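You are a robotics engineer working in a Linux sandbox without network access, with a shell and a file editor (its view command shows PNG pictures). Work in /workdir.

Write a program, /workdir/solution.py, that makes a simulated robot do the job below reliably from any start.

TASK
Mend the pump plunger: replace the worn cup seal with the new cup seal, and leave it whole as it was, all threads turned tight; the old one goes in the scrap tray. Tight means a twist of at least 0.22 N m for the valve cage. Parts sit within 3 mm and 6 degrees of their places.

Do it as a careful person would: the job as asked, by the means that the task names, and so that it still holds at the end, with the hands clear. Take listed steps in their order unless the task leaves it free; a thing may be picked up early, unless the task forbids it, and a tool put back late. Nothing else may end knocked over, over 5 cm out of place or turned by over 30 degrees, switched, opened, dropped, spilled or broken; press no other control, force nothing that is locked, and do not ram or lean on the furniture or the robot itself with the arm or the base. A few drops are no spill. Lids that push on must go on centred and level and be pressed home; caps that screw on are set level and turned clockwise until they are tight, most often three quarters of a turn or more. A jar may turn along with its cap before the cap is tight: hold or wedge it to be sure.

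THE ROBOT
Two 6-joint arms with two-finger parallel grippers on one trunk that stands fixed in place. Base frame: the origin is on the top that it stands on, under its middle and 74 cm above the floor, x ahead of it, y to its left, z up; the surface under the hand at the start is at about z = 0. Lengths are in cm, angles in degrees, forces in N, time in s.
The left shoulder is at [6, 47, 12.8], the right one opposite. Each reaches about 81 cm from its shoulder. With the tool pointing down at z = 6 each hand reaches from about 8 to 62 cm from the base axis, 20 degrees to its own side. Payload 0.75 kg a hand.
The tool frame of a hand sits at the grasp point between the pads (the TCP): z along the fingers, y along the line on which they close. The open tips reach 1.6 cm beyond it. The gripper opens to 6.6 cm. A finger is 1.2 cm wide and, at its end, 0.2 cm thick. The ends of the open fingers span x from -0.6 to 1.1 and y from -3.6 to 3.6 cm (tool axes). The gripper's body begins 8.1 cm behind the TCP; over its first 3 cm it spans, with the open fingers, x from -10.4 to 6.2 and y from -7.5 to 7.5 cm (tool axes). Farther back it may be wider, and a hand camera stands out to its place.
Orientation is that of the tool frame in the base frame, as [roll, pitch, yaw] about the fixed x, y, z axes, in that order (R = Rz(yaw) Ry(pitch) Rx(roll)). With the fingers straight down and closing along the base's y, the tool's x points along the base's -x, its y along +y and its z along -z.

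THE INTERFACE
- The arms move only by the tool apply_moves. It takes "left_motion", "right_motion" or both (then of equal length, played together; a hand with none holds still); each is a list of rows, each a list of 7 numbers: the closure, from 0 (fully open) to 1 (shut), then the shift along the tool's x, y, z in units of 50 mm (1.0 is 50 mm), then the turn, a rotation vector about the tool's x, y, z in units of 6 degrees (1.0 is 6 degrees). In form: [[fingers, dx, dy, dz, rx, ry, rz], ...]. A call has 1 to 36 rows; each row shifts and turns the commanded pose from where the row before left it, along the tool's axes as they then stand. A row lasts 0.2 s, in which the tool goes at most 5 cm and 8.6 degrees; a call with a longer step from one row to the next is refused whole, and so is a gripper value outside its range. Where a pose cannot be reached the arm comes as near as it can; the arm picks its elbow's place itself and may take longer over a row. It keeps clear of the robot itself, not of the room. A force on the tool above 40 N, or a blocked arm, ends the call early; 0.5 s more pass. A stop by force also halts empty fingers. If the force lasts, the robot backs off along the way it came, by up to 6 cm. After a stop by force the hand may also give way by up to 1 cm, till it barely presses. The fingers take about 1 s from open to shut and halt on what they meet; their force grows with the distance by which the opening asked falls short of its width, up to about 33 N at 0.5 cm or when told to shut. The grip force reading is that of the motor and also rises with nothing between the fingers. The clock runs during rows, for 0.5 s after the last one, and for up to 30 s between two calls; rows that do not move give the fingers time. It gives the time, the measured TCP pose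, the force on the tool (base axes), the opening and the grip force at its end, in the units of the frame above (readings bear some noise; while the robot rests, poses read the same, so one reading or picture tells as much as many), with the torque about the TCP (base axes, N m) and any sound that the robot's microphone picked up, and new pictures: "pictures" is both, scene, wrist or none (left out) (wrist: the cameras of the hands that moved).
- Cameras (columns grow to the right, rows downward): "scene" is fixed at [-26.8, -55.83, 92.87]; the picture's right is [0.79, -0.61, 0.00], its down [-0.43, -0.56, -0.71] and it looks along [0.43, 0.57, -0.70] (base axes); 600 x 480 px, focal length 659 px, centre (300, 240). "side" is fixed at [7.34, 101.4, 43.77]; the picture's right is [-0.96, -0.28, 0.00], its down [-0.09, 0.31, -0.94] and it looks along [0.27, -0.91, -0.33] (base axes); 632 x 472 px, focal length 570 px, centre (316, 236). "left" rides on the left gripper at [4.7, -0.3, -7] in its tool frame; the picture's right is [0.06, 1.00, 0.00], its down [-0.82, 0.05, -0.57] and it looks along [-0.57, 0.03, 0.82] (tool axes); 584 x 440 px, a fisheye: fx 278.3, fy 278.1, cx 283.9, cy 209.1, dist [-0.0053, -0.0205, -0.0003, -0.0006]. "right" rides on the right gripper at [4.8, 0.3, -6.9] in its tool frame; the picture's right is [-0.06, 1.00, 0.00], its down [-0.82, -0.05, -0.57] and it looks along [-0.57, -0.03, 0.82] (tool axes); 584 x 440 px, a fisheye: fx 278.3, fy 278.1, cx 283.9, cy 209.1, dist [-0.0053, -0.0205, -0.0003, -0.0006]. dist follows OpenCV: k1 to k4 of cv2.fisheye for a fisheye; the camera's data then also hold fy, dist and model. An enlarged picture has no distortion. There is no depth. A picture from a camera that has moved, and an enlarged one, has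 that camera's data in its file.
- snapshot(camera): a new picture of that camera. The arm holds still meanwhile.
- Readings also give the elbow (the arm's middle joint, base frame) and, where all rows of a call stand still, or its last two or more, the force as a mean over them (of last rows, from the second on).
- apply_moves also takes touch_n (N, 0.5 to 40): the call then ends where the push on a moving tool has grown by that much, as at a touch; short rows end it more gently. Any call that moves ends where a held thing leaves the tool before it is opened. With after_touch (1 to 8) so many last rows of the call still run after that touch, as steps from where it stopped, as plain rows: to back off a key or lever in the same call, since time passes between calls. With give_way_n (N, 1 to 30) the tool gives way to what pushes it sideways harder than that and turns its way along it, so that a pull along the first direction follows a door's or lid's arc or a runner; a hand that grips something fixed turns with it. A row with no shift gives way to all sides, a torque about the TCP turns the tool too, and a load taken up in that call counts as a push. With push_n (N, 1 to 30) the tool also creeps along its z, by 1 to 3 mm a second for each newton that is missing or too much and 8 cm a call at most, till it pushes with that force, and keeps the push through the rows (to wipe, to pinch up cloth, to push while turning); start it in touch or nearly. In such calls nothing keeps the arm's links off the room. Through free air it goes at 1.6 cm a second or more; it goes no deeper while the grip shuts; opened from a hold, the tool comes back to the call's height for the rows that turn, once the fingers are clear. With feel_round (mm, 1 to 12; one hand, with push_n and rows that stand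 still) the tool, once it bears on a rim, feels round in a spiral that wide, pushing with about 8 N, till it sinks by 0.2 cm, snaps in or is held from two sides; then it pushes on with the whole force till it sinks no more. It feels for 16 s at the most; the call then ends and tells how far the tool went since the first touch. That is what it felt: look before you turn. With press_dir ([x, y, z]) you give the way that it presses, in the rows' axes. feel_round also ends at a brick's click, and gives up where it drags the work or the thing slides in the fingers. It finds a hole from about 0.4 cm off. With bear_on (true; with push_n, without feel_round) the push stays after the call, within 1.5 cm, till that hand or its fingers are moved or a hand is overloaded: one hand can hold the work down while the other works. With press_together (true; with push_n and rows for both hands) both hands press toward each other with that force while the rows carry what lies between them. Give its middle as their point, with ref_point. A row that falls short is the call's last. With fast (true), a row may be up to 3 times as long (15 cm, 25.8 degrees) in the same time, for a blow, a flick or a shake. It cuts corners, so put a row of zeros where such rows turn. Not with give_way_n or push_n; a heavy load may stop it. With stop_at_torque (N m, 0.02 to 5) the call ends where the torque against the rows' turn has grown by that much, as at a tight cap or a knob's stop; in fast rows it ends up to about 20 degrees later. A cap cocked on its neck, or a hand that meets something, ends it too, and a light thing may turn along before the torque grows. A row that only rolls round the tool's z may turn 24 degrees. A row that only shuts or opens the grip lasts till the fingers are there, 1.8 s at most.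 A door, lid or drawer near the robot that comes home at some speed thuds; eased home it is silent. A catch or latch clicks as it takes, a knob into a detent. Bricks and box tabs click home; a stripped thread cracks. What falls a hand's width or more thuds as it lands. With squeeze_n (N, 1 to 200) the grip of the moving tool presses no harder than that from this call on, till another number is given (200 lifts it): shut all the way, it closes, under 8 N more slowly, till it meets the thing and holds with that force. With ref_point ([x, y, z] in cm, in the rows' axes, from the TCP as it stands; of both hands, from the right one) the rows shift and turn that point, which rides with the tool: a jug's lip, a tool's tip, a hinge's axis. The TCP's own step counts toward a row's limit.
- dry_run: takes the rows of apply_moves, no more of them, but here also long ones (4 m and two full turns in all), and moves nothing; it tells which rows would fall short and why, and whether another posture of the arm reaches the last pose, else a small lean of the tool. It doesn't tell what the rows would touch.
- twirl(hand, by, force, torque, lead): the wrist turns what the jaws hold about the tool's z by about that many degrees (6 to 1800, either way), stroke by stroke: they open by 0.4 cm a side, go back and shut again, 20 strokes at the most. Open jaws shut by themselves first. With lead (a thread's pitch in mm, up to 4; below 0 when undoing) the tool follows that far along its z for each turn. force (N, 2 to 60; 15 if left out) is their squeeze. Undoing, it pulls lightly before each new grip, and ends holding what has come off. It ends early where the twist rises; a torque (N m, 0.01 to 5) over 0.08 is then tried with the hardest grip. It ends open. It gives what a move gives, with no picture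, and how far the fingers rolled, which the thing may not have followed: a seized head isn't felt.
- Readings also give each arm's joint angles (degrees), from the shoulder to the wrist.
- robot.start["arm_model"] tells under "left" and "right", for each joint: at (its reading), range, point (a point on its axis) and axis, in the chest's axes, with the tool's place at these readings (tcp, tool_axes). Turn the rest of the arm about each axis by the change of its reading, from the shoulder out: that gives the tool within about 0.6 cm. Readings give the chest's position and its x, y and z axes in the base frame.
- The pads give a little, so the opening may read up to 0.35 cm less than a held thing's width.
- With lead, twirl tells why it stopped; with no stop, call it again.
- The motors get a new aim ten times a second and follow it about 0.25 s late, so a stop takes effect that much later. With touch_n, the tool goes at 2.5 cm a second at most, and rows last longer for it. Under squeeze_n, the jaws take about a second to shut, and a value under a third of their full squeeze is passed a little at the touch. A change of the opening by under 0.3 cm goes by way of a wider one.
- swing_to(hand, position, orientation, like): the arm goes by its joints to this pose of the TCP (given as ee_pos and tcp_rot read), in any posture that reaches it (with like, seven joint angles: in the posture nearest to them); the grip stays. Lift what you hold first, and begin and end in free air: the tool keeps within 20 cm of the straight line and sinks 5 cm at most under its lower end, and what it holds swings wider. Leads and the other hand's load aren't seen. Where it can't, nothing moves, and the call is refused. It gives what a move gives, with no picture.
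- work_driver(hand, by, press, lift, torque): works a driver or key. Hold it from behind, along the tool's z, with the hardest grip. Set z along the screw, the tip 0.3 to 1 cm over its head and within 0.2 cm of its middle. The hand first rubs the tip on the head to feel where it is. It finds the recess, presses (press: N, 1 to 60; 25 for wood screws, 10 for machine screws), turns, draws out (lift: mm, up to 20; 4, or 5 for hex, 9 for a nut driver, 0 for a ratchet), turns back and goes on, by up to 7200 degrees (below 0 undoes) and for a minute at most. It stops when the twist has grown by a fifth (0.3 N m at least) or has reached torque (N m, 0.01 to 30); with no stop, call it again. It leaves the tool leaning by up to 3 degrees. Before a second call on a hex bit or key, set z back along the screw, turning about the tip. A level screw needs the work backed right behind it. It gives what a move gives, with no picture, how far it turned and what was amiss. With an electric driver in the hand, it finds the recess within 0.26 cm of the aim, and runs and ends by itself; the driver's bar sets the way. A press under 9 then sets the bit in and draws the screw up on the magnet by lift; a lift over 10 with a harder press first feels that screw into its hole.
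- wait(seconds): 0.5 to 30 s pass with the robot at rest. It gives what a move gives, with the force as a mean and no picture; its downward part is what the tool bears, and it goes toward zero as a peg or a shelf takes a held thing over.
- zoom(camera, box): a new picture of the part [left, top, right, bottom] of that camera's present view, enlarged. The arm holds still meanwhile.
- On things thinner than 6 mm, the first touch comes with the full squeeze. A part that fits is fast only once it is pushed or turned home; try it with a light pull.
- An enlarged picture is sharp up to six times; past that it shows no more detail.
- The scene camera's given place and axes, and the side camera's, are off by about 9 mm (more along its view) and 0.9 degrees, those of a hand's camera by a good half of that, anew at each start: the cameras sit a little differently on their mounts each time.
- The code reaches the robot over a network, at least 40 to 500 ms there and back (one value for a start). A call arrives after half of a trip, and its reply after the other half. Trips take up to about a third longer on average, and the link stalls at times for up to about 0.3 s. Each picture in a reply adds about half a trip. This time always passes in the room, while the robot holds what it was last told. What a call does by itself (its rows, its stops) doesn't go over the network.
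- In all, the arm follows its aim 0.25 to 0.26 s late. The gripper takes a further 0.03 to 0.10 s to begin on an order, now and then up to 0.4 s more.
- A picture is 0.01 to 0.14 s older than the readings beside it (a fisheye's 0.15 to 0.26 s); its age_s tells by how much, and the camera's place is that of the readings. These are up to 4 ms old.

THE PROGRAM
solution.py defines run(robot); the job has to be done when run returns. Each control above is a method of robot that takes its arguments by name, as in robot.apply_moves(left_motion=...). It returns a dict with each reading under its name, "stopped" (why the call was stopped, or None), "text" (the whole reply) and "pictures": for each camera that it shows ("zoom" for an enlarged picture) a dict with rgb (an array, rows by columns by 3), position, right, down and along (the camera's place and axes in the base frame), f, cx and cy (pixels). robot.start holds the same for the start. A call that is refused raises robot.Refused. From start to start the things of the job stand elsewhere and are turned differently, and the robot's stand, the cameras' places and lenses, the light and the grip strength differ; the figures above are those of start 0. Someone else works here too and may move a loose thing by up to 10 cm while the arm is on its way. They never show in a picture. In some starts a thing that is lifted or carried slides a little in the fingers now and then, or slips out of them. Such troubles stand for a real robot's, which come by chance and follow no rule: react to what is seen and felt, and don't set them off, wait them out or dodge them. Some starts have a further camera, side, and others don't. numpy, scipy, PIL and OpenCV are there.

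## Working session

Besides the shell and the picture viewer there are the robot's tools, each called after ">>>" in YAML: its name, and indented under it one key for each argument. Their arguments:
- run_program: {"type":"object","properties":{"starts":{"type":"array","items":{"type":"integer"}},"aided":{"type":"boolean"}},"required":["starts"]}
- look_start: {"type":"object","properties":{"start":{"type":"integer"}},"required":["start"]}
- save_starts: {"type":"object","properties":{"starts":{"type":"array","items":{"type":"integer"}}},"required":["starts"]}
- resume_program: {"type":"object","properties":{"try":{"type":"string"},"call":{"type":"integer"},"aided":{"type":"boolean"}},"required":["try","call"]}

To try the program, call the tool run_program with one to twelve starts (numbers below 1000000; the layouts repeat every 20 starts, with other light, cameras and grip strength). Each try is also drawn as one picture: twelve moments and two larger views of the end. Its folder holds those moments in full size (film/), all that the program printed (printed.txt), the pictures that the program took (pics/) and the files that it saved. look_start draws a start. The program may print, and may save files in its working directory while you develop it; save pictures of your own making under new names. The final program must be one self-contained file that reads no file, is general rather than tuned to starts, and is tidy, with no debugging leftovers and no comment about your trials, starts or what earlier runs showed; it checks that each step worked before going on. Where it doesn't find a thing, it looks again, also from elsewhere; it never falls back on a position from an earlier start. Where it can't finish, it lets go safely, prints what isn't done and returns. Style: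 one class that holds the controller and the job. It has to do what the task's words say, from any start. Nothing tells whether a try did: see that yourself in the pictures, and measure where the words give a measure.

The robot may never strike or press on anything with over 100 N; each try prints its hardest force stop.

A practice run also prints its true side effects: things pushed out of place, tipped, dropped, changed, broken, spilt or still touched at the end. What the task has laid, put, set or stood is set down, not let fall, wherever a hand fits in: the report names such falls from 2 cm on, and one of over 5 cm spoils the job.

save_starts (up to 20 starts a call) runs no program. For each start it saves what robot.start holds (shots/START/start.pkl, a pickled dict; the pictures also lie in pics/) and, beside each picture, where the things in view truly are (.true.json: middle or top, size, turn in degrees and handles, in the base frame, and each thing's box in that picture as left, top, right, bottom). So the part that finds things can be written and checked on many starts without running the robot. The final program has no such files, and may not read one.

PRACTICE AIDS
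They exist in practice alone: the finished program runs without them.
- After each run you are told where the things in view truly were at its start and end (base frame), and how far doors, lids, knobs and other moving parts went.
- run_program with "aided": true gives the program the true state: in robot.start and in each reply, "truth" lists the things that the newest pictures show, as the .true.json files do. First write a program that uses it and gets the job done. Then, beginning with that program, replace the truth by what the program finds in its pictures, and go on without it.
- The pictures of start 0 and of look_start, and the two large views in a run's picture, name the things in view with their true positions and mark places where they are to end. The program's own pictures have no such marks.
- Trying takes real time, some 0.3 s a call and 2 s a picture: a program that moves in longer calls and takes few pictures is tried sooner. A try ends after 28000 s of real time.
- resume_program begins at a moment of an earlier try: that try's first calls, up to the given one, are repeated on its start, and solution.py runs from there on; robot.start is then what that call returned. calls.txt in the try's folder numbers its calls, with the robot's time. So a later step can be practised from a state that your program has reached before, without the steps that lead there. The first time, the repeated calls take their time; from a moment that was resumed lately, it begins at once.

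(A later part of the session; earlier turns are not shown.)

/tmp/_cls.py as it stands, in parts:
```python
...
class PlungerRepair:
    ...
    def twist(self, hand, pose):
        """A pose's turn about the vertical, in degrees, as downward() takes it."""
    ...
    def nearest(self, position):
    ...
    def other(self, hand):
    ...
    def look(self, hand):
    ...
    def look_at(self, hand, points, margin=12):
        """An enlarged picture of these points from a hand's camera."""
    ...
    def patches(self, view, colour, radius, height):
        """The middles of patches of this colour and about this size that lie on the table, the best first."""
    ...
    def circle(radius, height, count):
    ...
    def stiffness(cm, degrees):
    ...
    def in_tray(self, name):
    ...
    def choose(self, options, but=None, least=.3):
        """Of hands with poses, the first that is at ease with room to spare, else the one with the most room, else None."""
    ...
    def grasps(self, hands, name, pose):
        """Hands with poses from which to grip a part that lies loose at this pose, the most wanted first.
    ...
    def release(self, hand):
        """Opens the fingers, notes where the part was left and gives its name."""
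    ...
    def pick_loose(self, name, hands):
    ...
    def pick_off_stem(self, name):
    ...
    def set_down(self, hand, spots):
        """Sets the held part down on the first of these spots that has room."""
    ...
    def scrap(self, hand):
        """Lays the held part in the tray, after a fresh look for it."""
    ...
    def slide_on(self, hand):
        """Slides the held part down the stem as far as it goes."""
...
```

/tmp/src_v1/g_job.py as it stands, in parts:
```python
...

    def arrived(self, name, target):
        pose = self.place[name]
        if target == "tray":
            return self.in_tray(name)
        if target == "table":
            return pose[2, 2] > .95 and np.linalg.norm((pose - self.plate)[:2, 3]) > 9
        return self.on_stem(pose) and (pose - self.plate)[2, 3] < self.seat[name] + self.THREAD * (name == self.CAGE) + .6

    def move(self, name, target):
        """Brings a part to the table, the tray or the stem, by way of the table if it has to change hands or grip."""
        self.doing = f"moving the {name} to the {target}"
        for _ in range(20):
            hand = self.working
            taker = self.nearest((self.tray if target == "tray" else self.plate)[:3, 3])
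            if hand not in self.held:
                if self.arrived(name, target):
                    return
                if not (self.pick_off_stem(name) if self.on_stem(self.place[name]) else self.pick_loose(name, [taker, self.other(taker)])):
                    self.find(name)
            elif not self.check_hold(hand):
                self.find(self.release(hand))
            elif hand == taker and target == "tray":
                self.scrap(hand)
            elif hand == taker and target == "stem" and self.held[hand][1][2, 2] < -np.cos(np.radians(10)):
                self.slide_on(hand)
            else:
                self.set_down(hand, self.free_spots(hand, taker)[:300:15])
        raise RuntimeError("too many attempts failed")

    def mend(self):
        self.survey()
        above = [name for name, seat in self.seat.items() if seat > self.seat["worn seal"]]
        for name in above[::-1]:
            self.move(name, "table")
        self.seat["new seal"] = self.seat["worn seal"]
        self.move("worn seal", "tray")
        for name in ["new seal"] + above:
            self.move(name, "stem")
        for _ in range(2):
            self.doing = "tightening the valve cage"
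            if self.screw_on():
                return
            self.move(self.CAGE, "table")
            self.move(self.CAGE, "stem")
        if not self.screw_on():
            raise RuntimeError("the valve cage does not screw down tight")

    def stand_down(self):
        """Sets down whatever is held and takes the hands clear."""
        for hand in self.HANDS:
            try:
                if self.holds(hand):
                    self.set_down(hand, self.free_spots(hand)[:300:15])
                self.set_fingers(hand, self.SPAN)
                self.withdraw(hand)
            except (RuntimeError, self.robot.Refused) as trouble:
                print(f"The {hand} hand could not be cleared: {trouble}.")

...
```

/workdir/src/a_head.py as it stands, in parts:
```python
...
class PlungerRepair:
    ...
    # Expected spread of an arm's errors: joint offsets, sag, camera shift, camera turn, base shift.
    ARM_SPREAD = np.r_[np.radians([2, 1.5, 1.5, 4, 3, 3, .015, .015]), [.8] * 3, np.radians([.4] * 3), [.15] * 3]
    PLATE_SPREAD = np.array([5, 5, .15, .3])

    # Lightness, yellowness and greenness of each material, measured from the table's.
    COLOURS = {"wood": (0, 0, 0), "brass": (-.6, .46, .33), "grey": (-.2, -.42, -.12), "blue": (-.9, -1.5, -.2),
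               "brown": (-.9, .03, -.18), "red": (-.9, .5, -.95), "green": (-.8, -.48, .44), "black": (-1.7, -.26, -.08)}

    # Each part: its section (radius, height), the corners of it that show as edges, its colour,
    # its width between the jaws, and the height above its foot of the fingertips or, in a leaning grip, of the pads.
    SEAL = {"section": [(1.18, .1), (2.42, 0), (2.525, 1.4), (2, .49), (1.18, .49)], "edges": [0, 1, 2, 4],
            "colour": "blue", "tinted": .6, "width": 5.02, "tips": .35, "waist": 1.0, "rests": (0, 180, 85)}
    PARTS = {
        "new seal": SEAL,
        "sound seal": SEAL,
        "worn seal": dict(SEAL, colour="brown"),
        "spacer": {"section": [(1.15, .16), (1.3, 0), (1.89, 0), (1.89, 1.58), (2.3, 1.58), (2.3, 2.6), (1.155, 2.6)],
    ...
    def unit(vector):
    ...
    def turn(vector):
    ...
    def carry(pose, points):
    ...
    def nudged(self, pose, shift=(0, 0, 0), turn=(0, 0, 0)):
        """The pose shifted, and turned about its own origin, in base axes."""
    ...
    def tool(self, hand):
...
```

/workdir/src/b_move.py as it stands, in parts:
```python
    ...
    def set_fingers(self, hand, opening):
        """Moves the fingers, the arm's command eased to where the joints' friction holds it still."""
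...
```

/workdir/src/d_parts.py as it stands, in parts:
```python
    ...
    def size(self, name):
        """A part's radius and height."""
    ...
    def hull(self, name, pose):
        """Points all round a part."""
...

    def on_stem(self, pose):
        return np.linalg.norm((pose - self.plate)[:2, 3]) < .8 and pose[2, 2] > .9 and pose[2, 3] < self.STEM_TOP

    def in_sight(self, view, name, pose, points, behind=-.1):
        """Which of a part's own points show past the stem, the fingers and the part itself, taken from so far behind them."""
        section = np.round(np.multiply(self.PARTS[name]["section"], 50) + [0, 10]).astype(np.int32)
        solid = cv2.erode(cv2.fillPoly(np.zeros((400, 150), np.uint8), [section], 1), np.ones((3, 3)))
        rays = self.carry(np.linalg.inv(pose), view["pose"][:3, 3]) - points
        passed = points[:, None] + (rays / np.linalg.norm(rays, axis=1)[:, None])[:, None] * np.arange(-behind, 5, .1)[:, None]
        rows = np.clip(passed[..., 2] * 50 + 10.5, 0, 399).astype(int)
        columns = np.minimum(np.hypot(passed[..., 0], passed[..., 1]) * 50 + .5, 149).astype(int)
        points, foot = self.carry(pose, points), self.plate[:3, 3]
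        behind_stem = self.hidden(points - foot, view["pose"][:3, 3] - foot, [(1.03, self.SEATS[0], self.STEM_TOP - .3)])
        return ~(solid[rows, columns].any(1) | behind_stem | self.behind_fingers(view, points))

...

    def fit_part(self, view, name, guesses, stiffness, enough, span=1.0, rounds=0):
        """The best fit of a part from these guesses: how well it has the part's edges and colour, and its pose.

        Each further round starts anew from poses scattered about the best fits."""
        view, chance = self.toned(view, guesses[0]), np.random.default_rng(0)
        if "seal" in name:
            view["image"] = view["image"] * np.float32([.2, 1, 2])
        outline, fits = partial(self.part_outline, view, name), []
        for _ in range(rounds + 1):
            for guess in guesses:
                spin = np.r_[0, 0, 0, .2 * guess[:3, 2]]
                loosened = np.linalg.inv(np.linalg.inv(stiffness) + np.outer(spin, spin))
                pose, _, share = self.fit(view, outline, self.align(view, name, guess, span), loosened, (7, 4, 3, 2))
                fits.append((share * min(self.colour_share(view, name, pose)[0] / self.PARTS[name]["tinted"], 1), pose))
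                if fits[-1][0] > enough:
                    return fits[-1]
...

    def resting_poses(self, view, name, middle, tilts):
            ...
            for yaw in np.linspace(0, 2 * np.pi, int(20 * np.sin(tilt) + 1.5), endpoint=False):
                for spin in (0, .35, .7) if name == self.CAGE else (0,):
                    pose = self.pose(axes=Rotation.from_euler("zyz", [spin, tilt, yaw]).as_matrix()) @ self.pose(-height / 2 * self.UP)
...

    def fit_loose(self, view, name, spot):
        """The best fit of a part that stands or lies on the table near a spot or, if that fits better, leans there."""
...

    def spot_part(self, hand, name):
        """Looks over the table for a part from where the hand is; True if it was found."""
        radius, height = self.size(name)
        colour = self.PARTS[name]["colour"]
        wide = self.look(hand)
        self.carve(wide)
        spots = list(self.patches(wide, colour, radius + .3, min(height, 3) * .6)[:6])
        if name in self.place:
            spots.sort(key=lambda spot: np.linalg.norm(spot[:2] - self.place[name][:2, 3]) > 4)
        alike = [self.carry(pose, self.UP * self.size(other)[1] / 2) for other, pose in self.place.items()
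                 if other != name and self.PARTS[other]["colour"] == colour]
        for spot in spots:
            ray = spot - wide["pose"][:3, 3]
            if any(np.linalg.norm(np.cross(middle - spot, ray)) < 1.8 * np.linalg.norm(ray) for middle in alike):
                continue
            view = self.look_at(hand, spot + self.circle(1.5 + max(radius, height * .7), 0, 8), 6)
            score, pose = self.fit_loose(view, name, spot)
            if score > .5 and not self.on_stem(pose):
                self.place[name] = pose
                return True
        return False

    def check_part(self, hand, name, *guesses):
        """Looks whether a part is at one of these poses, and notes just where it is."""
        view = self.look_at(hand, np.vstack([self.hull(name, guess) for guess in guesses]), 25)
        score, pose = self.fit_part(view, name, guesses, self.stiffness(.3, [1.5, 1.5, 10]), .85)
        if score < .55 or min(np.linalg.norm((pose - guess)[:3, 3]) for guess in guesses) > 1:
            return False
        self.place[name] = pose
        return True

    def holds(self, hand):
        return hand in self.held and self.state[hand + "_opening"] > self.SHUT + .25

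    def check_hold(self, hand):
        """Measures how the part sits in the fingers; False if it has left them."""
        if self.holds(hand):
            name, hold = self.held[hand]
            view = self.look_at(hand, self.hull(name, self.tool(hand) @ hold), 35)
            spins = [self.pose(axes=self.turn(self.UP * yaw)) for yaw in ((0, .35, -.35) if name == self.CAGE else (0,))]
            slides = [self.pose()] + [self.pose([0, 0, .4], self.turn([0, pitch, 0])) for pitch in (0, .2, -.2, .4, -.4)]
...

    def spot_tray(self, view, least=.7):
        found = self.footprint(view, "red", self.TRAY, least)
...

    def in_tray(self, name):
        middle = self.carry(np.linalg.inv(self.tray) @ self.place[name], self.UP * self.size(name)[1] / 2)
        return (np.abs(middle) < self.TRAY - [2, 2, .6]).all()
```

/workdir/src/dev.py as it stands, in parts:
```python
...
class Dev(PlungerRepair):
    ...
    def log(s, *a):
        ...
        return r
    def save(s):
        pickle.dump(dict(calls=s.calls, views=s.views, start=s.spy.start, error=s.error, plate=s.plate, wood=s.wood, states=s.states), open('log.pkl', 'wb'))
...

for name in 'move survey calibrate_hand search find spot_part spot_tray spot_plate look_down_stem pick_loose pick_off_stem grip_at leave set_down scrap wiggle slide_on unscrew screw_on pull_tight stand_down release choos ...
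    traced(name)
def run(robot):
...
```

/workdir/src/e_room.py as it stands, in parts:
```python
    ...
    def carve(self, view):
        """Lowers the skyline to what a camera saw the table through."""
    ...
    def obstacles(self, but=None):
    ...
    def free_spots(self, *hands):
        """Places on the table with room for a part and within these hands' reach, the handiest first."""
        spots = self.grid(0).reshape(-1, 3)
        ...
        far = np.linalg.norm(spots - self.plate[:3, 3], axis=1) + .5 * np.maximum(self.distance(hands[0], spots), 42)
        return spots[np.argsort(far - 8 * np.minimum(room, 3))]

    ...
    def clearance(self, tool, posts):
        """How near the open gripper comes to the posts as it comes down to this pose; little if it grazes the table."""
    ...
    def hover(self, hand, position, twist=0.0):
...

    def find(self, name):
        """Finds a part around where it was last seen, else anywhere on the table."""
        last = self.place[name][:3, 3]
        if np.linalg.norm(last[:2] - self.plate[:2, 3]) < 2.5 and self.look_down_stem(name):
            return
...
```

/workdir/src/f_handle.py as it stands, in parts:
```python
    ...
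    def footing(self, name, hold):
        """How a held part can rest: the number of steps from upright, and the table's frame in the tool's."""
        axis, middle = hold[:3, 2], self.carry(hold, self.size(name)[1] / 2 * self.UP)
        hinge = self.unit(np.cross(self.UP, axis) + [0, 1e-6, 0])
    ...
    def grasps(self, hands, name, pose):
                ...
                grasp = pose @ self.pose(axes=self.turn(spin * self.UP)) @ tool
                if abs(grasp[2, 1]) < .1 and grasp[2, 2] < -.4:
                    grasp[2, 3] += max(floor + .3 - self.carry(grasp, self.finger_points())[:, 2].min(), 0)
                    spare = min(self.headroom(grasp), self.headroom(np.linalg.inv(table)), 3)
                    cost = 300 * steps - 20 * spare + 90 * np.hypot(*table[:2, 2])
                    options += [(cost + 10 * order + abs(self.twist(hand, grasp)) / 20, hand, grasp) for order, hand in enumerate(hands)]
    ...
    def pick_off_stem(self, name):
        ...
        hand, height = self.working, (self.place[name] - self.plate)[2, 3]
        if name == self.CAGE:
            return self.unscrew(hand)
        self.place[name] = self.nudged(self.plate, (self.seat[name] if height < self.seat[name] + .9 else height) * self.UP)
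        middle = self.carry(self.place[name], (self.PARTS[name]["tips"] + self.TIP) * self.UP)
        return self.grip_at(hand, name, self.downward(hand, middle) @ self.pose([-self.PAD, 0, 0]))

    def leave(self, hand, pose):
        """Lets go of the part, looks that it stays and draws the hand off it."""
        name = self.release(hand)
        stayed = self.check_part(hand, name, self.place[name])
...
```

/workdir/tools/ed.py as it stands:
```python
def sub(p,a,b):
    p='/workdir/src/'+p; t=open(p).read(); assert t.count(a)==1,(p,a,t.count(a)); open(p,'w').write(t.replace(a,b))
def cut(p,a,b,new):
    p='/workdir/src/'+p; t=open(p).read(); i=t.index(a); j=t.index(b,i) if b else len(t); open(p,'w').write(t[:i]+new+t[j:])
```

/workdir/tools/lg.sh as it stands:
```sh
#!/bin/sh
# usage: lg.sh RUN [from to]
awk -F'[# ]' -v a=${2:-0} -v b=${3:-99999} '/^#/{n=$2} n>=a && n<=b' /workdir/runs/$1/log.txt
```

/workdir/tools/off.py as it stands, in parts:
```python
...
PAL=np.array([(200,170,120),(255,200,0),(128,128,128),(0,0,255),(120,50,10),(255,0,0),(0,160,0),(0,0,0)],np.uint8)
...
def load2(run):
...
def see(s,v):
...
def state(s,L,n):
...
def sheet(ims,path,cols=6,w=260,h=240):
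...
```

```bash
cd /workdir/tools; python3 - <<'E'
from ed import *
sub('f_handle.py','if abs(grasp[2, 1]) < .1 and','if abs(grasp[2, 1]) < .45 and')
sub('f_handle.py','90 * np.hypot(*table[:2, 2])','90 * np.hypot(*table[:2, 2]) + 300 * grasp[2, 1] ** 2')
cut('a_head.py','    # Each part: its section','    CAGE =','''    # Each part: its section (radius, height) and the corners of it that show as edges; its colour and how much of it
    # has that colour at least; the score of a fit that counts as a match; the tilts at which it comes to rest; its least
    # width between the jaws; and the heights above its foot of the fingertips or, in a leaning grip, of the pads.
    SEAL = {"section": [(1.18, .1), (2.42, 0), (2.525, 1.4), (2, .49), (1.18, .49)],
            "edges": [0, 1, 2, 4], "colour": "blue", "tinted": .7, "match": .62,
            "rests": (0, 180, 85), "width": 4.85, "tips": .35, "waist": 1.0}
    PARTS = {
        "new seal": SEAL,
        "sound seal": SEAL,
        "worn seal": dict(SEAL, colour="brown"),
        "spacer": {"section": [(1.15, .16), (1.3, 0), (1.89, 0), (1.89, 1.58), (2.3, 1.58), (2.3, 2.6), (1.155, 2.6)],
                   "edges": [1, 2, 4, 5, 6], "colour": "brass", "tinted": .6, "match": .58,
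                   "rests": (0, 180, 75), "width": 3.78, "tips": 1.4, "waist": 2.0},
        "pressure ring": {"section": [(1.15, .16), (1.9, 0), (1.9, 2), (1.15, 1.84)],
                          "edges": [0, 1, 2, 3], "colour": "grey", "tinted": .3, "match": .6,
                          "rests": (0, 90), "width": 3.8, "tips": 1.3, "waist": 1.0},
        "valve cage": {"section": [(1.1, .1), (1.9, 0), (1.9, 1.4), (1.15, 1.4), (1.15, 4.45), (1.9, 4.45), (1.9, 4.95),
                                   (1.45, 4.95), (1.45, 7.1), (.6, 7.1), (.6, 4.45), (1.1, 4.45)],
                       "edges": [1, 2, 5, 6, 9], "colour": "brass", "tinted": .6, "match": .48,
                       "rests": (0, 180, 91), "width": 2.92, "tips": 5.5, "waist": 6.2}}
''')
cut('d_parts.py','    def spot_part(','    def spot_tray(','''    def spot_part(self, hand, name):
        """Looks over the table for a part from where the hand is; True if it was found."""
        part, (radius, height) = self.PARTS[name], self.size(name)
        wide = self.look(hand)
        self.carve(wide)
        spots = list(self.patches(wide, part["colour"], radius + .3, min(height, 3) * .6)[:6])
        if name in self.place:
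            spots.sort(key=lambda spot: np.linalg.norm(spot[:2] - self.place[name][:2, 3]) > 4)
        alike = [self.middle(other, pose) for other, pose in self.place.items()
                 if other != name and self.PARTS[other]["colour"] == part["colour"]]
        best = part["match"]
        for spot in spots:
            ray = self.unit(spot - wide["pose"][:3, 3])
            if best < .75 and all(np.linalg.norm(np.cross(middle - spot, ray)) > 1.8 for middle in alike):
                view = self.look_at(hand, spot + self.circle(1.5 + max(radius, height * .7), 0, 8), 6)
                score, pose = self.fit_loose(view, name, spot)
                middle = self.middle(name, pose)
                if score > best and self.off_axis(middle) > 3.5 and all(np.linalg.norm(middle - other) > 1.3 for other in alike):
                    best, self.place[name] = score, pose
        return best > part["match"]

    def check_part(self, hand, name, *guesses):
        """Looks whether a part is at one of these poses, and notes just where it is."""
        view = self.look_at(hand, np.vstack([self.hull(name, guess) for guess in guesses]), 25)
        score, pose = self.fit_part(view, name, guesses, self.stiffness(.3, [1.5, 1.5, 10]))
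        there = score > self.PARTS[name]["match"] and min(np.linalg.norm((pose - guess)[:3, 3]) for guess in guesses) < 1
        if there:
            self.place[name] = pose
        return there

    def holds(self, hand):
        return hand in self.held and self.state[hand + "_opening"] > self.SHUT + .25

    def check_hold(self, hand):
        """Measures how the part sits in the fingers; False if it has left them."""
        if self.holds(hand):
            name, hold = self.held[hand]
            view = self.look_at(hand, self.hull(name, self.tool(hand) @ hold), 35)
            spins = [self.pose(axes=self.turn(self.UP * yaw)) for yaw in self.spins(name)]
            if "seal" in name or name == "spacer":
                spins.append(self.pose(self.UP * self.size(name)[1], np.diag([1, -1, -1])))
            slides = [self.pose()] + [self.pose([0, 0, .4], self.turn([0, pitch, 0])) for pitch in (0, .2, -.2, .4, -.4)]
            guesses = [view["tool"] @ slide @ hold @ spin for slide in slides for spin in spins]
            score, pose = self.fit_part(view, name, guesses, self.stiffness(.4, 4))
            if score > self.PARTS[name]["match"]:
                self.held[hand] = name, np.linalg.inv(view["tool"]) @ pose
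            self.state = self.robot.wait(seconds=.5)
        return self.holds(hand)

''')
sub('d_parts.py','def fit_part(self, view, name, guesses, stiffness, enough, span=1.0, rounds=0):','def fit_part(self, view, name, guesses, stiffness, enough=.85, span=1.0, rounds=1):')
sub('d_parts.py','for spin in (0, .35, .7) if name == self.CAGE else (0,):','for spin in self.spins(name):')
cut('d_parts.py','    def on_stem(','    def in_sight(','''    def middle(self, name, pose):
        return self.carry(pose, self.UP * self.size(name)[1] / 2)

    def spins(self, name):
        """The turns about its own axis at which a part looks different: the cage alone has a hexagon."""
        return (0, .35, -.35) if name == self.CAGE else (0,)

    def off_axis(self, position):
        """The distance from the plunger's axis."""
        return np.linalg.norm(position[:2] - self.plate[:2, 3])

    def on_stem(self, pose):
        return self.off_axis(pose[:3, 3]) < .8 and pose[2, 2] > .9 and pose[2, 3] < self.STEM_TOP

''')
sub('d_parts.py','middle = self.carry(np.linalg.inv(self.tray) @ self.place[name], self.UP * self.size(name)[1] / 2)','middle = self.middle(name, np.linalg.inv(self.tray) @ self.place[name])')
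sub('f_handle.py','hold[:3, 2], self.carry(hold, self.size(name)[1] / 2 * self.UP)','hold[:3, 2], self.middle(name, hold)')
cut('e_room.py','        if name == self.CAGE:\n            top, poses','    def find(','''        if name == self.CAGE:
            top, rises = self.CAGE_TOP + self.THREAD, (0, self.THREAD)
        else:
            top, rises = self.STEM_TOP + 1, np.arange(0, self.STEM_TOP - .5 - self.seat[name], 1.2)
        self.hover(hand, self.plate[:3, 3] + (top + 3) * self.UP)
        return self.check_part(hand, name, *[self.nudged(self.plate, (self.seat[name] + rise) * self.UP, spin * self.UP)
                                             for rise in rises for spin in self.spins(name)])

''')
sub('e_room.py','np.linalg.norm(last[:2] - self.plate[:2, 3]) < 2.5','self.off_axis(last) < 2.5')
E
cd ..; sed -n '/def find(/,$p' src/e_room.py; grep -n "RELEASE\|FIND" runs/010_start7/log.txt | sed -n 1,12p | cut -c1-120
```

```text
    def find(self, name):
        """Finds a part around where it was last seen, else anywhere on the table."""
        last = self.place[name][:3, 3]
        if self.off_axis(last) < 2.5 and self.look_down_stem(name):
            return
        hand = self.working if self.distance(self.working, last) < 56 else self.nearest(last)
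        self.use(hand)
        self.hover(hand, np.r_[last[:2], 22] - 6 * self.outward(hand, last))
        if not self.spot_part(hand, name):
            self.search(lambda looking: self.spot_part(looking, name), [hand, self.other(hand)], name)
104:#95 >>> RELEASE left
131:#115 >>> RELEASE left
159:#136 >>> RELEASE left
178:#150 > RELEASE left
181:#151 > FIND spacer
208:#172 >>> RELEASE left
237:#194 >>> RELEASE left
269:#217 >>>> RELEASE right
283:#224 > FIND new seal
313:#250 >>> RELEASE left
350:#281 >>> RELEASE left
381:#306 >>> RELEASE left
```

```bash
cd /workdir/tools; python3 - <<'E'
from ed import *
sub('e_room.py','self.off_axis(last) < 2.5','self.off_axis(last) < 6')
cut('g_job.py','    def arrived(','    def mend(','''    def arrived(self, name, target):
        pose = self.place[name]
        if target == "tray":
            return self.in_tray(name)
        if target == "table":
            return pose[2, 2] > .95 and self.off_axis(pose[:3, 3]) > 9 and not self.in_tray(name)
        return self.on_stem(pose) and (pose - self.plate)[2, 3] < self.seat[name] + self.THREAD * (name == self.CAGE) + .6

    def move(self, name, target):
        """Brings a part to the table, the tray or the stem, by way of the table if it has to change hands or grip."""
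        self.doing, fell_in = f"moving the {name} to the {target}", False
        for _ in range(24):
            hand = self.working
            taker = self.nearest((self.tray if target == "tray" else self.plate)[:3, 3])
            if hand not in self.held:
                hands, pose = [taker, self.other(taker)], self.place[name]
                # What fell into the tray was not laid there, so that step is done again wherever a hand fits in.
                if self.arrived(name, target) and not (fell_in and self.choose(self.grasps(hands, name, pose), name)):
                    return
                fell_in = False
                if not (self.pick_off_stem(name) if self.on_stem(pose) else self.pick_loose(name, hands)):
                    self.find(name)
            elif not self.check_hold(hand):
                print(f"The {name} slipped out of the fingers.")
                self.find(self.release(hand))
                fell_in = self.in_tray(name)
            elif hand == taker and target == "tray" and abs(self.held[hand][1][2, 2]) > .9:
                self.scrap(hand)
            elif hand == taker and target == "stem" and self.held[hand][1][2, 2] < -np.cos(np.radians(10)):
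                self.slide_on(hand)
            else:
                self.set_down(hand, self.free_spots(hand, taker))
        raise RuntimeError("too many attempts failed")

''')
sub('g_job.py','self.free_spots(hand)[:300:15]','self.free_spots(hand)')
sub('e_room.py','8 * np.minimum(room, 3))]','8 * np.minimum(room, 3))[:450:15]]')
sub('e_room.py','"""Places on the table with room','"""A choice of places on the table with room')
sub('dev.py','release choose','release setting')
sub('dev.py',"    def save(s):","""    def choose(s, options, *a, **k):
        r = super().choose(options, *a, **k)
        if a: s.log('GRASP', r and (r[0], r[1][:3, 3], 'lean', np.degrees(np.arcsin(r[1][2, :2])).round(), 'twist %.0f room %.1f' % (s.twist(*r), s.clearance(r[1], s.obstacles(a[0])))))
        return r
    def save(s):""")
E
cd ..; cat > src/drop.py <<'E'


def experiment(s):
    """Practice of the recovery: the fingers are opened for some parts somewhere on their way."""
    rng = np.random.default_rng(int(abs(s.state['left_ee_pos'][0]) * 1000) + SEED)
    done = {}
    plain = s.go

    def go(hand, *goals, **k):
        names = [f.name for f in traceback.extract_stack()]
        if names[-2] == 'travel' and s.holds(hand) and len(goals) > 3 and 'stand_down' not in names:
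            name = s.held[hand][0]
            key = name, s.doing
            if key not in done:
                done[key] = rng.random() < CHANCE.get(name, .3)
                if done[key]:
                    high = [i for i in range(1, len(goals) - 1) if (goals[i] @ s.held[hand][1])[2, 3] > 8] or [2]
                    n = int(rng.choice(high))
                    plain(hand, *goals[:n], **k)
                    s.log('DROP', name, (s.tool(hand) @ s.held[hand][1] - s.plate)[:3, 3])
                    s.grip[hand] = 0.0
                    plain(hand, *goals[n:n + 2], **k)
                    s.set_fingers(hand, s.SHUT); s.state = s.robot.wait(seconds=1)
                    return False
        return plain(hand, *goals, **k)
    s.go = go
    s.run()


SEED = 0
CHANCE = {'valve cage': .45, 'spacer': .45, 'worn seal': .4}
E
tools/build.sh src/drop.py
```

```text
(no output)
```

>>> run_program:
  starts: [0,1,3,4,5,8,9,10]
  aided: true

```text
start 0: the program ran to its end; ended at 400 s after 250 calls; force stops 0; side effects: none; picture: runs/015_start0/film.png
truly, at the start (base frame, cm): cup seal middle [21.4, 27.6, 0.7], turned 76.0 degrees; seal spacer middle [30.5, 5.0, 5.5], turned -90.0 degrees; cup seal middle [30.5, 5.0, 7.5], turned -90.0 degrees; pressure ring middle [30.5, 5.0, 8.2], turned -90.0 degrees; valve cage middle [30.5, 5.0, 12.7], turned -90.0 degrees; worn cup seal middle [30.5, 5.0, 4.5], turned -90.0 degrees; scrap top [19.2, -11.8, 0.4], turned -83.0 degrees
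truly, at the end (base frame, cm): cup seal middle [21.4, 27.6, 0.7], turned 76.0 degrees; seal spacer middle [30.5, 5.0, 5.5], turned -90.0 degrees; cup seal middle [51.2, 23.4, 0.7], turned 135.0 degrees; pressure ring middle [18.5, 15.6, 1.0], turned -96.0 degrees; valve cage middle [29.5, 21.1, 3.6], turned 164.0 degrees; worn cup seal middle [30.5, 5.0, 4.5], turned -90.0 degrees; scrap top [19.2, -11.8, 0.4], turned -83.0 degrees; pump plunger leaflet middle [63.6, 34.7, 13.3], turned -91.0 degrees; scrap tray middle [19.2, -11.8, 1.4], turned -83.0 degrees
The sound seal slipped out of the fingers.
The plunger is not mended. Stopped while moving the sound seal to the table: too many attempts failed.
The left hand could not be cleared: the left arm is held up.

start 1: the program ran to its end; ended at 302 s after 119 calls; force stops 0; side effects: none; picture: runs/015_start1/film.png
truly, at the start (base frame, cm): cup seal middle [8.7, 18.8, 0.7], turned -58.0 degrees; seal spacer middle [20.5, 5.0, 5.5], turned -90.0 degrees; cup seal middle [20.5, 5.0, 7.5], turned -90.0 degrees; pressure ring middle [20.5, 5.0, 8.2], turned -90.0 degrees; valve cage middle [20.5, 5.0, 12.7], turned -90.0 degrees; worn cup seal middle [20.5, 5.0, 4.5], turned -90.0 degrees; scrap top [26.7, -21.1, 0.4], turned -116.0 degrees; pump plunger leaflet middle [47.4, 28.4, 13.3], turned -73.0 degrees; scrap tray middle [26.7, -21.1, 1.4], turned -116.0 degrees; pump cylinder middle [58.0, -31.0, 3.4], turned -82.0 degrees
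truly, at the end (base frame, cm): cup seal middle [8.7, 18.8, 0.7], turned -58.0 degrees; seal spacer middle [20.5, 5.0, 5.5], turned -90.0 degrees; cup seal middle [20.5, 5.0, 7.5], turned -90.0 degrees; pressure ring middle [20.5, 5.0, 8.2], turned -90.0 degrees; valve cage middle [18.7, 28.3, 1.9], turned -3.0 degrees; worn cup seal middle [20.5, 5.0, 4.5], turned -90.0 degrees; scrap top [26.7, -21.1, 0.4], turned -116.0 degrees; scrap tray middle [26.7, -21.1, 1.4], turned -116.0 degrees; pump plunger leaflet middle [47.4, 28.4, 13.3], turned -73.0 degrees
The valve cage slipped out of the fingers.
The plunger is not mended. Stopped while moving the valve cage to the table: there is no room for a hand at the valve cage.

start 3: the program ran to its end; ended at 776 s after 471 calls; force stops 0; side effects: none; picture: runs/015_start3/film.png
truly, at the start (base frame, cm): cup seal middle [21.5, 25.5, 0.7], turned 168.0 degrees; seal spacer middle [30.5, 5.0, 5.5], turned -90.0 degrees; cup seal middle [30.5, 5.0, 7.5], turned -90.0 degrees; pressure ring middle [30.5, 5.0, 8.2], turned -90.0 degrees; valve cage middle [30.5, 5.0, 12.7], turned -90.0 degrees; worn cup seal middle [30.5, 5.0, 4.5], turned -90.0 degrees; scrap top [25.8, -19.2, 0.4], turned -84.0 degrees; pump plunger leaflet middle [58.9, 25.6, 13.3], turned -110.0 degrees; scrap tray middle [25.8, -19.2, 1.4], turned -84.0 degrees
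truly, at the end (base frame, cm): cup seal middle [30.6, 5.0, 4.5], turned 161.0 degrees; seal spacer middle [30.5, 5.0, 5.5], turned -90.0 degrees; cup seal middle [30.5, 4.9, 7.5], turned 16.0 degrees; pressure ring middle [30.5, 5.0, 8.2], turned -102.0 degrees; valve cage middle [30.5, 5.0, 12.7], turned 118.0 degrees; worn cup seal middle [25.7, -19.0, 1.1], turned 169.0 degrees; scrap top [25.7, -18.9, 0.4], turned -84.0 degrees; scrap tray middle [25.7, -18.9, 1.4], turned -84.0 degrees
The pressure ring slipped out of the fingers.
The sound seal slipped out of the fingers.
The worn seal slipped out of the fingers.
The new seal slipped out of the fingers.
The plunger is whole and tight with its new seal; the worn one lies in the scrap tray.

start 4: the program ran to its end; ended at 823 s after 460 calls; force stops 0; side effects: none; picture: runs/015_start4/film.png
truly, at the start (base frame, cm): cup seal middle [18.7, 9.4, 0.7], turned -36.0 degrees; seal spacer middle [30.5, 10.0, 5.5], turned -90.0 degrees; cup seal middle [30.5, 10.0, 7.5], turned -90.0 degrees; pressure ring middle [30.5, 10.0, 8.2], turned -90.0 degrees; valve cage middle [30.5, 10.0, 12.7], turned -90.0 degrees; worn cup seal middle [30.5, 10.0, 4.5], turned -90.0 degrees; scrap top [32.6, -16.1, 0.4], turned -92.0 degrees; scrap tray middle [32.6, -16.1, 1.4], turned -92.0 degrees
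truly, at the end (base frame, cm): cup seal middle [30.5, 10.0, 4.5], turned 47.0 degrees; seal spacer middle [30.5, 9.9, 5.5], turned -96.0 degrees; cup seal middle [30.4, 10.0, 7.5], turned -86.0 degrees; pressure ring middle [30.5, 9.9, 8.2], turned -160.0 degrees; valve cage middle [30.5, 10.0, 12.7], turned 136.0 degrees; worn cup seal middle [32.4, -15.8, 1.1], turned -57.0 degrees; scrap top [32.5, -15.6, 0.4], turned -93.0 degrees; scrap tray middle [32.5, -15.6, 1.4], turned -93.0 degrees
The pressure ring slipped out of the fingers.
The spacer slipped out of the fingers.
The worn seal slipped out of the fingers.
The plunger is whole and tight with its new seal; the worn one lies in the scrap tray.

start 5: the program ran to its end; ended at 765 s after 441 calls; force stops 0; side effects: none; picture: runs/015_start5/film.png
truly, at the start (base frame, cm): cup seal middle [41.6, -3.8, 0.7], turned 123.0 degrees; seal spacer middle [30.5, -5.0, 5.5], turned -90.0 degrees; cup seal middle [30.5, -5.0, 7.5], turned -90.0 degrees; pressure ring middle [30.5, -5.0, 8.2], turned -90.0 degrees; valve cage middle [30.5, -5.0, 12.7], turned -90.0 degrees; worn cup seal middle [30.5, -5.0, 4.5], turned -90.0 degrees; scrap top [40.6, -22.3, 0.4], turned -51.0 degrees; scrap tray middle [40.6, -22.3, 1.4], turned -51.0 degrees; pump plunger leaflet middle [56.2, 29.1, 13.3], turned -109.0 degrees
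truly, at the end (base frame, cm): cup seal middle [30.4, -5.0, 4.5], turned 134.0 degrees; seal spacer middle [30.4, -5.0, 5.5], turned -91.0 degrees; cup seal middle [30.5, -5.0, 7.5], turned 93.0 degrees; pressure ring middle [30.5, -4.9, 8.2], turned 14.0 degrees; valve cage middle [55.5, 1.6, 1.9], turned 71.0 degrees; worn cup seal middle [43.8, -27.6, 1.1], turned -21.0 degrees; scrap top [44.4, -28.5, 0.4], turned -55.0 degrees; scrap tray middle [44.4, -28.5, 1.4], turned -55.0 degrees; pump plunger leaflet middle [56.2, 29.1, 13.3], turned -109.0 degrees
The valve cage slipped out of the fingers.
The sound seal slipped out of the fingers.
The worn seal slipped out of the fingers.
The pressure ring slipped out of the fingers.
The pressure ring slipped out of the fingers.
The valve cage slipped out of the fingers.
The plunger is not mended. Stopped while moving the valve cage to the stem: there is no room for a hand at the valve cage.

start 8: the program ran to its end; ended at 882 s after 501 calls; force stops 0; side effects: none; picture: runs/015_start8/film.png
truly, at the start (base frame, cm): cup seal middle [20.6, 25.4, 0.7], turned 53.0 degrees; seal spacer middle [25.5, -5.0, 5.5], turned -90.0 degrees; cup seal middle [25.5, -5.0, 7.5], turned -90.0 degrees; pressure ring middle [25.5, -5.0, 8.2], turned -90.0 degrees; valve cage middle [25.5, -5.0, 12.7], turned -90.0 degrees; worn cup seal middle [25.5, -5.0, 4.5], turned -90.0 degrees; scrap top [31.6, -22.8, 0.4], turned -121.0 degrees; scrap tray middle [31.6, -22.8, 1.4], turned -121.0 degrees; pump plunger leaflet middle [47.0, 31.3, 13.3], turned -104.0 degrees
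truly, at the end (base frame, cm): cup seal middle [25.5, -5.1, 4.5], turned -9.0 degrees; seal spacer middle [25.6, -5.0, 5.5], turned -87.0 degrees; cup seal middle [25.5, -5.1, 7.5], turned -54.0 degrees; pressure ring middle [25.5, -5.0, 8.2], turned -80.0 degrees; valve cage middle [25.5, -5.0, 12.7], turned -40.0 degrees; worn cup seal middle [31.5, -22.9, 1.1], turned -23.0 degrees; scrap top [31.6, -22.8, 0.4], turned -121.0 degrees; pump plunger leaflet middle [47.7, 31.2, 13.3], turned -102.0 degrees; scrap tray middle [31.6, -22.8, 1.4], turned -121.0 degrees
The valve cage slipped out of the fingers.
The pressure ring slipped out of the fingers.
The worn seal slipped out of the fingers.
The plunger is whole and tight with its new seal; the worn one lies in the scrap tray.

start 9: the program ran to its end; ended at 817 s after 498 calls; force stops 0; side effects: none; picture: runs/015_start9/film.png
truly, at the start (base frame, cm): cup seal middle [13.2, 10.3, 0.7], turned 6.0 degrees; seal spacer middle [20.5, 0.0, 5.5], turned -90.0 degrees; cup seal middle [20.5, 0.0, 7.5], turned -90.0 degrees; pressure ring middle [20.5, 0.0, 8.2], turned -90.0 degrees; valve cage middle [20.5, 0.0, 12.7], turned -90.0 degrees; worn cup seal middle [20.5, 0.0, 4.5], turned -90.0 degrees; scrap top [11.5, -20.2, 0.4], turned -97.0 degrees; pump plunger leaflet middle [40.8, 33.5, 13.3], turned -93.0 degrees; scrap tray middle [11.5, -20.2, 1.4], turned -97.0 degrees; pump cylinder middle [58.0, -36.0, 3.4], turned -82.0 degrees
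truly, at the end (base frame, cm): cup seal middle [20.5, -0.1, 4.5], turned 13.0 degrees; seal spacer middle [20.6, -0.1, 5.5], turned -151.0 degrees; cup seal middle [20.5, 0.1, 7.5], turned -106.0 degrees; pressure ring middle [20.5, 0.1, 8.2], turned -90.0 degrees; valve cage middle [20.5, 0.0, 12.7], turned 121.0 degrees; worn cup seal middle [11.2, -20.7, 1.1], turned 38.0 degrees; scrap top [11.1, -20.6, 0.4], turned -97.0 degrees; pump plunger leaflet middle [40.8, 33.5, 13.3], turned -93.0 degrees; scrap tray middle [11.1, -20.6, 1.4], turned -97.0 degrees
The spacer slipped out of the fingers.
The spacer slipped out of the fingers.
The valve cage slipped out of the fingers.
The plunger is whole and tight with its new seal; the worn one lies in the scrap tray.

start 10: the program ran to its end; ended at 710 s after 462 calls; force stops 0; side effects: none; picture: runs/015_start10/film.png
truly, at the start (base frame, cm): cup seal middle [18.0, 14.9, 0.7], turned 107.0 degrees; seal spacer middle [25.5, 5.0, 5.5], turned -90.0 degrees; cup seal middle [25.5, 5.0, 7.5], turned -90.0 degrees; pressure ring middle [25.5, 5.0, 8.2], turned -90.0 degrees; valve cage middle [25.5, 5.0, 12.7], turned -90.0 degrees; worn cup seal middle [25.5, 5.0, 4.5], turned -90.0 degrees; scrap top [26.5, -19.3, 0.4], turned -121.0 degrees; scrap tray middle [26.5, -19.3, 1.4], turned -121.0 degrees; pump plunger leaflet middle [58.9, 36.5, 13.3], turned -91.0 degrees
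truly, at the end (base frame, cm): cup seal middle [25.6, 5.0, 4.5], turned 131.0 degrees; seal spacer middle [25.5, 5.0, 5.5], turned -65.0 degrees; cup seal middle [25.5, 5.0, 7.5], turned -97.0 degrees; pressure ring middle [25.5, 5.0, 8.2], turned -93.0 degrees; valve cage middle [25.5, 5.0, 12.7], turned 114.0 degrees; worn cup seal middle [26.2, -18.9, 1.1], turned 174.0 degrees; scrap top [26.5, -19.2, 0.4], turned -121.0 degrees; scrap tray middle [26.5, -19.2, 1.4], turned -121.0 degrees; pump plunger leaflet middle [58.9, 36.5, 13.3], turned -91.0 degrees
The worn seal slipped out of the fingers.
The new seal slipped out of the fingers.
The spacer slipped out of the fingers.
The plunger is whole and tight with its new seal; the worn one lies in the scrap tray.
```

```bash
cd /workdir; cat > tools/sum.sh <<'E'
#!/bin/sh
# usage: sum.sh RUN from to : the log without the single moves
/workdir/tools/lg.sh $1 ${2:-0} ${3:-99999} | grep -v '> \. [lr] n.*j6 [-0-9.]*$\|^#[0-9]* \. [lr] n.*j6 [-0-9.]*$' | sed 's/ in tool \[[^]]*\] \[[^]]*\]//; s/ lag .*j6 [-0-9.]*//' | cut -c1-${4:-170}
E
chmod +x tools/sum.sh; grep -n DROP runs/015_start[015]/log.txt | cut -c1-120; tools/sum.sh 015_start0 128 165 | head -50
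```

```text
runs/015_start0/log.txt:148:#124 >> DROP sound seal [4.94 5.31 13.03]
runs/015_start1/log.txt:94:#86 >> DROP valve cage [0.31 1.61 13.15]
runs/015_start5/log.txt:194:#157 >> DROP sound seal [-3.57 2.58 13.37]
runs/015_start5/log.txt:302:#246 >> DROP worn seal [ 6.54 -10.84 14.25]
runs/015_start5/log.txt:453:#367 >> DROP pressure ring [-8.2 -3.78 10.06]
runs/015_start5/log.txt:528:#426 >> DROP valve cage [-1.16 -4.34 13.18]
#128 > = release sound seal
#128 > FIND sound seal
#129 >> SPOT_PART left sound seal
#131 >>> FIT sound seal [41.99 11.27 1.45] tilt 179 score 0.94 share 0.94/2 | err [-0.06 0.02 -0.07] true tilt 180
#131 > PICK_LOOSE sound seal
#131 >> GRASP ('left', array([41.86, 11.74, 2.07]), 'lean', array([-49., -1.]), 'twist -29 room 1.6')
#134 >> FIT sound seal [42.06 11.25 1.45] tilt 179 score 0.86 share 0.86/1 | err [0.01 0. -0.07] true tilt 180
#135 >> GRIP_AT left sound seal [41.92 11.73 2.06]
#142 > FIT sound seal [42. 11.19 2.75] tilt 180 score 0.88 share 0.88/1 | err [0.05 -0.07 -0.06] true tilt 180
#143 > SET_DOWN left
#143 >> SETTING left
#143 >> = setting [41.09 14.85 2.87]
#146 >> FIT sound seal [41.25 15.14 3.99] tilt 88 score 0.90 share 0.90/1 | err [0.08 0.06 -0. ] true tilt 89
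#149 >> LEAVE left [41.1 14.84 2.92]
#149 >>> RELEASE left
#150 >>> = release sound seal
#151 >>> FIT sound seal [41.02 15.14 2.62] tilt 85 score 0.88 share 0.88/1 | err [0.05 0.05 -0.04] true tilt 85
#152 > PICK_LOOSE sound seal
#152 >> GRASP ('left', array([40.94, 16.7 , 3.47]), 'lean', array([-55., -0.]), 'twist -46 room 1.9')
#158 >> FIT sound seal [41.01 15.07 2.53] tilt 85 score 1.00 share 1.00/1 | err [0.04 -0.02 -0.12] true tilt 85
#158 >> GRIP_AT left sound seal [40.93 16.62 3.39]
```

```bash
cd /workdir; tools/sum.sh 015_start1 80 125 | head -50; tools/sum.sh 015_start5 425 | tail -n 20
```

```text
#84 > FIT valve cage [21.25 5.31 13.05] tilt 1 score 0.83 share 0.83/42 | err [-0.15 -0.02 -0.03] true tilt 1
#85 > SET_DOWN left
#85 >> SETTING left
#85 >> = setting [25. 21.01 7.39]
#86 >> DROP valve cage [0.31 1.61 13.15]
#87 >> . l n3 t125 [22.07 8.5 20.92] tilt [0.4 -0.3] TEXT heard: thud
#89 > RELEASE left
#90 > = release valve cage
#90 > FIND valve cage
#90 >> LOOK_DOWN_STEM valve cage
#92 >>> FIT valve cage NONE score 0.12 share 0.42/6 | true [19.42 28.55 1.93] tilt 91
#92 >> = look_down_stem False
#93 >> SPOT_PART left valve cage
#95 >>> FIT valve cage NONE score 0.19 share 0.59/69 | true [19.42 28.55 1.93] tilt 91
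#96 >>> FIT valve cage NONE score 0.36 share 0.48/87 | true [19.42 28.55 1.93] tilt 91
#96 >>> FIT valve cage NONE score 0.40 share 0.81/459 | true [19.42 28.55 1.93] tilt 91
#97 >>> FIT valve cage NONE score 0.43 share 0.43/141 | true [19.42 28.55 1.93] tilt 91
#97 >>> FIT valve cage [54.12 -12.59 5.56] tilt 111 score 0.55 share 0.55/465 | err [37.3 -43.19 2.34] true tilt 91 BAD
#98 >>> FIT valve cage NONE score 0.13 share 0.22/69 | true [19.42 28.55 1.93] tilt 91
#98 > PICK_LOOSE valve cage
#98 >> GRASP ('right', array([54.39, -12.81, 6.3 ]), 'lean', array([-29., 0.]), 'twist -73 room 26.1')
#102 >> FIT valve cage NONE score 0.38 share 0.38/7 | true [19.42 28.55 1.93] tilt 91
#102 > = pick_loose False
#102 > FIND valve cage
#103 >> SPOT_PART right valve cage
#105 >>> FIT valve cage NONE score 0.37 share 0.37/135 | true [19.42 28.55 1.93] tilt 91
#105 >>> FIT valve cage [61.35 -16.18 3.47] tilt 113 score 0.48 share 0.48/465 | err [38.69 -45.18 0.17] true tilt 91 BAD
#106 >>> FIT valve cage NONE score 0.19 share 0.19/69 | true [19.42 28.55 1.93] tilt 91
#107 >>> FIT valve cage NONE score 0.21 share 0.38/69 | true [19.42 28.55 1.93] tilt 91
#107 > PICK_LOOSE valve cage
#107 >> GRASP ('right', array([54.95, -17.07, 1.68]), 'lean', array([33., 0.]), 'twist 156 room 7.9')
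#110 >> FIT valve cage NONE score 0.26 share 0.26/1 | true [19.42 28.55 1.93] tilt 91
#110 > = pick_loose False
#110 > FIND valve cage
#111 >> SPOT_PART right valve cage
#113 >>> FIT valve cage NONE score 0.21 share 0.21/69 | true [19.42 28.55 1.93] tilt 91
#114 >>> FIT valve cage NONE score 0.15 share 0.15/69 | true [19.42 28.55 1.93] tilt 91
#115 >>> FIT valve cage NONE score 0.44 share 0.55/141 | true [19.42 28.55 1.93] tilt 91
#115 >>> FIT valve cage [47.49 15.89 4.5 ] tilt 118 score 0.67 share 0.68/465 | err [28.13 -9.52 0.91] true tilt 91 BAD
#115 > PICK_LOOSE valve cage
#115 >> GRASP None
#115 STAND_DOWN
#425 > SLIDE_ON right
#426 >> DROP valve cage [-1.16 -4.34 13.18]
#429 > RELEASE right
#430 > = release valve cage
#430 > FIND valve cage
#430 >> LOOK_DOWN_STEM valve cage
#432 >>> FIT valve cage NONE score 0.14 share 0.45/6 | true [55.03 1.94 1.96] tilt 91
#432 >> = look_down_stem False
#433 >> SPOT_PART right valve cage
#435 >>> FIT valve cage NONE score 0.13 share 0.46/69 | true [55.03 1.94 1.96] tilt 91
#436 >>> FIT valve cage NONE score 0.26 share 0.26/69 | true [55.03 1.94 1.96] tilt 91
#436 >>> FIT valve cage [58.78 -25.52 6.11] tilt 124 score 0.60 share 0.60/465 | err [ 6.54 -28.41 2.16] true tilt 91 BAD
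#437 >>> FIT valve cage [58.32 0.31 2.01] tilt 90 score 0.90 share 0.90/141 | err [0.04 -0.2 0.06] true tilt 91
#437 > PICK_LOOSE valve cage
#437 >> GRASP None
#437 STAND_DOWN
```

```bash
cd /workdir; tools/lg.sh 015_start0 158 182 | cut -c1-215 | head -60
```

```text
#158 >> FIT sound seal [41.01 15.07 2.53] tilt 85 in tool [3.29 0.09 4.37] [28. -0.] score 1.00 share 1.00/1 | err [0.04 -0.02 -0.12] true tilt 85
#158 >> GRIP_AT left sound seal [40.93 16.62 3.39]
#159 >>> . l n5 t279 [40.87 16.76 5.55] tilt [ 2.2 -46.4] lag [-0.01 -0.09 -0. ] F [3.3, 0.3, 4.9] Mz -0.26 op 6.53 0.0 j6 -123.6
#160 >>> . l n5 t281 [40.76 16.65 3.41] tilt [ 2.1 -46.3] lag [0.04 -0.03 0.19] F [0.3, 0.2, 5.2] Mz -0.23 op 6.53 0.0 j6 -127.6
#161 >>> . l n2 t282 [40.81 16.7 2.86] tilt [ 2. -46.5] lag [0.12 -0.04 0.4 ] F [3.0, -2.2, 3.7] Mz -0.18 op 6.53 0.1 j6 -129.1
#162 >>> . l n2 t284 [40.84 16.68 2.86] tilt [ 2.1 -46.6] lag [0.34 -0.18 1.78] F [7.5, -3.0, -6.8] Mz 0.03 op 6.53 0.1 j6 -129.6
#163 >>> . l n2 t285 [40.81 16.74 3.06] tilt [ 2. -46.5] lag [0.5 -0.29 2.04] F [6.6, -2.9, -9.0] Mz 0.1 op 6.53 0.0 j6 -128.6
#164 >>> . l n2 t286 [40.84 16.64 3.29] tilt [ 2.3 -46.5] lag [0.58 -0.29 2.08] F [4.1, -0.6, -8.2] Mz -0.23 op 6.53 0.1 j6 -128.7
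#165 >>> . l n2 t288 [40.88 16.62 3.34] tilt [ 2.4 -46.5] lag [0.1 -0.01 0.46] F [4.3, -0.9, 0.6] Mz 0.13 op 5.07 32.9 j6 -129.1
#167 >>> . l n4 t291 [40.66 16.82 3.99] tilt [ 1.8 -46.2] lag [0.6 -0.25 2.16] F [-2.3, 0.4, -8.8] Mz 0.31 op 5.07 33.1 j6 -125.5
#168 > FIT sound seal [40.82 15.26 3.13] tilt 85 in tool [-0.2 -0.01 1.72] [30. 0.] score 1.00 share 1.00/1 | err [0.05 -0.03 -0.13] true tilt 84
#169 > SET_DOWN left
#169 >> SETTING left
#169 >> = setting [41.54 15.53 1.58]
#170 >> . l n29 t299 [40.73 16.49 20.75] tilt [-30.8 -6.5] lag [ 0.62 -1.09 -17.81] F [10.3, -6.0, 6.7] Mz -0.02 op 5.08 32.8 j6 -27.7
#171 >> . l n0 t300 [40.75 16.47 20.51] tilt [-31. -6.3] lag [-0.02 0.02 0.24] F [-5.9, 2.4, 0.5] Mz -0.02 op 5.08 33.0 j6 -27.7
#172 > FIT sound seal [39.93 16.08 18.99] tilt 41 in tool [-0.2 -0.01 1.73] [30. -0.] score 0.98 share 0.98/1 | err [0.09 -0.01 0. ] true tilt 41
#173 > SET_DOWN left
#173 >> SETTING left
#173 >> = setting [41.56 15.52 1.57]
#174 >> . l n15 t304 [40.76 16.48 20.37] tilt [-31.2 -6.3] lag [ 0.63 -1.09 -17.43] F [-8.6, 5.7, -2.3] Mz 0.16 op 5.08 32.9 j6 -27.5
#175 >> . l n0 t305 [40.79 16.46 20.16] tilt [-31.3 -6.1] lag [-0.04 0.02 0.21] F [-0.4, 0.2, 3.1] Mz -0.09 op 5.08 33.2 j6 -27.6
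#176 > FIT sound seal [39.94 16.1 18.64] tilt 41 in tool [-0.2 -0.01 1.73] [30. -0.] score 0.98 share 0.98/1 | err [0. 0.01 -0.04] true tilt 40
#177 > SET_DOWN left
#177 >> SETTING left
#177 >> = setting [41.56 15.52 1.57]
#178 >> . l n15 t309 [40.77 16.49 20.05] tilt [-31.6 -6. ] lag [ 0.61 -1.1 -17.11] F [-2.2, 0.7, -0.3] Mz 0.14 op 5.08 33.2 j6 -27.5
#179 >> . l n0 t310 [40.79 16.48 19.84] tilt [-31.8 -5.8] lag [-0.02 0.01 0.2 ] F [0.2, -0.3, 2.8] Mz -0.07 op 5.08 33.1 j6 -27.5
#180 > FIT sound seal [39.95 16.14 18.35] tilt 40 in tool [-0.2 -0. 1.73] [30. -0.] score 0.98 share 0.98/1 | err [0.11 0.05 -0.04] true tilt 40
#181 > SET_DOWN left
#181 >> SETTING left
#181 >> = setting [41.56 15.52 1.57]
#182 >> . l n15 t314 [40.72 16.55 19.73] tilt [-32. -5.6] lag [ 0.66 -1.15 -16.8 ] F [10.6, -6.3, 5.3] Mz 0.11 op 5.07 32.9 j6 -27.4
```

```bash
cd /workdir; cat > tools/pics.py <<'E'
import sys; sys.path.insert(0,'/workdir/tools')
from off import *
import cv2
ims=[]
for a in sys.argv[1:]:
    run,ks=a.split(':'); s,L=load2(run)
    for k in ks.split(','):
        v=min(L['views'],key=lambda v:abs(v['n']-int(k.rstrip('m')))); w=see(s,v)
        ims.append((PAL[w['material']] if k[-1]=='m' else w['rgb'],'%s %d'%(run,v['n'])))
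sheet(ims,'/tmp/a.png',4,400,310)
E
python3 tools/pics.py 015_start1:94,94m,97,115 015_start5:434,434m,436,437
```

```text
(no output)
```

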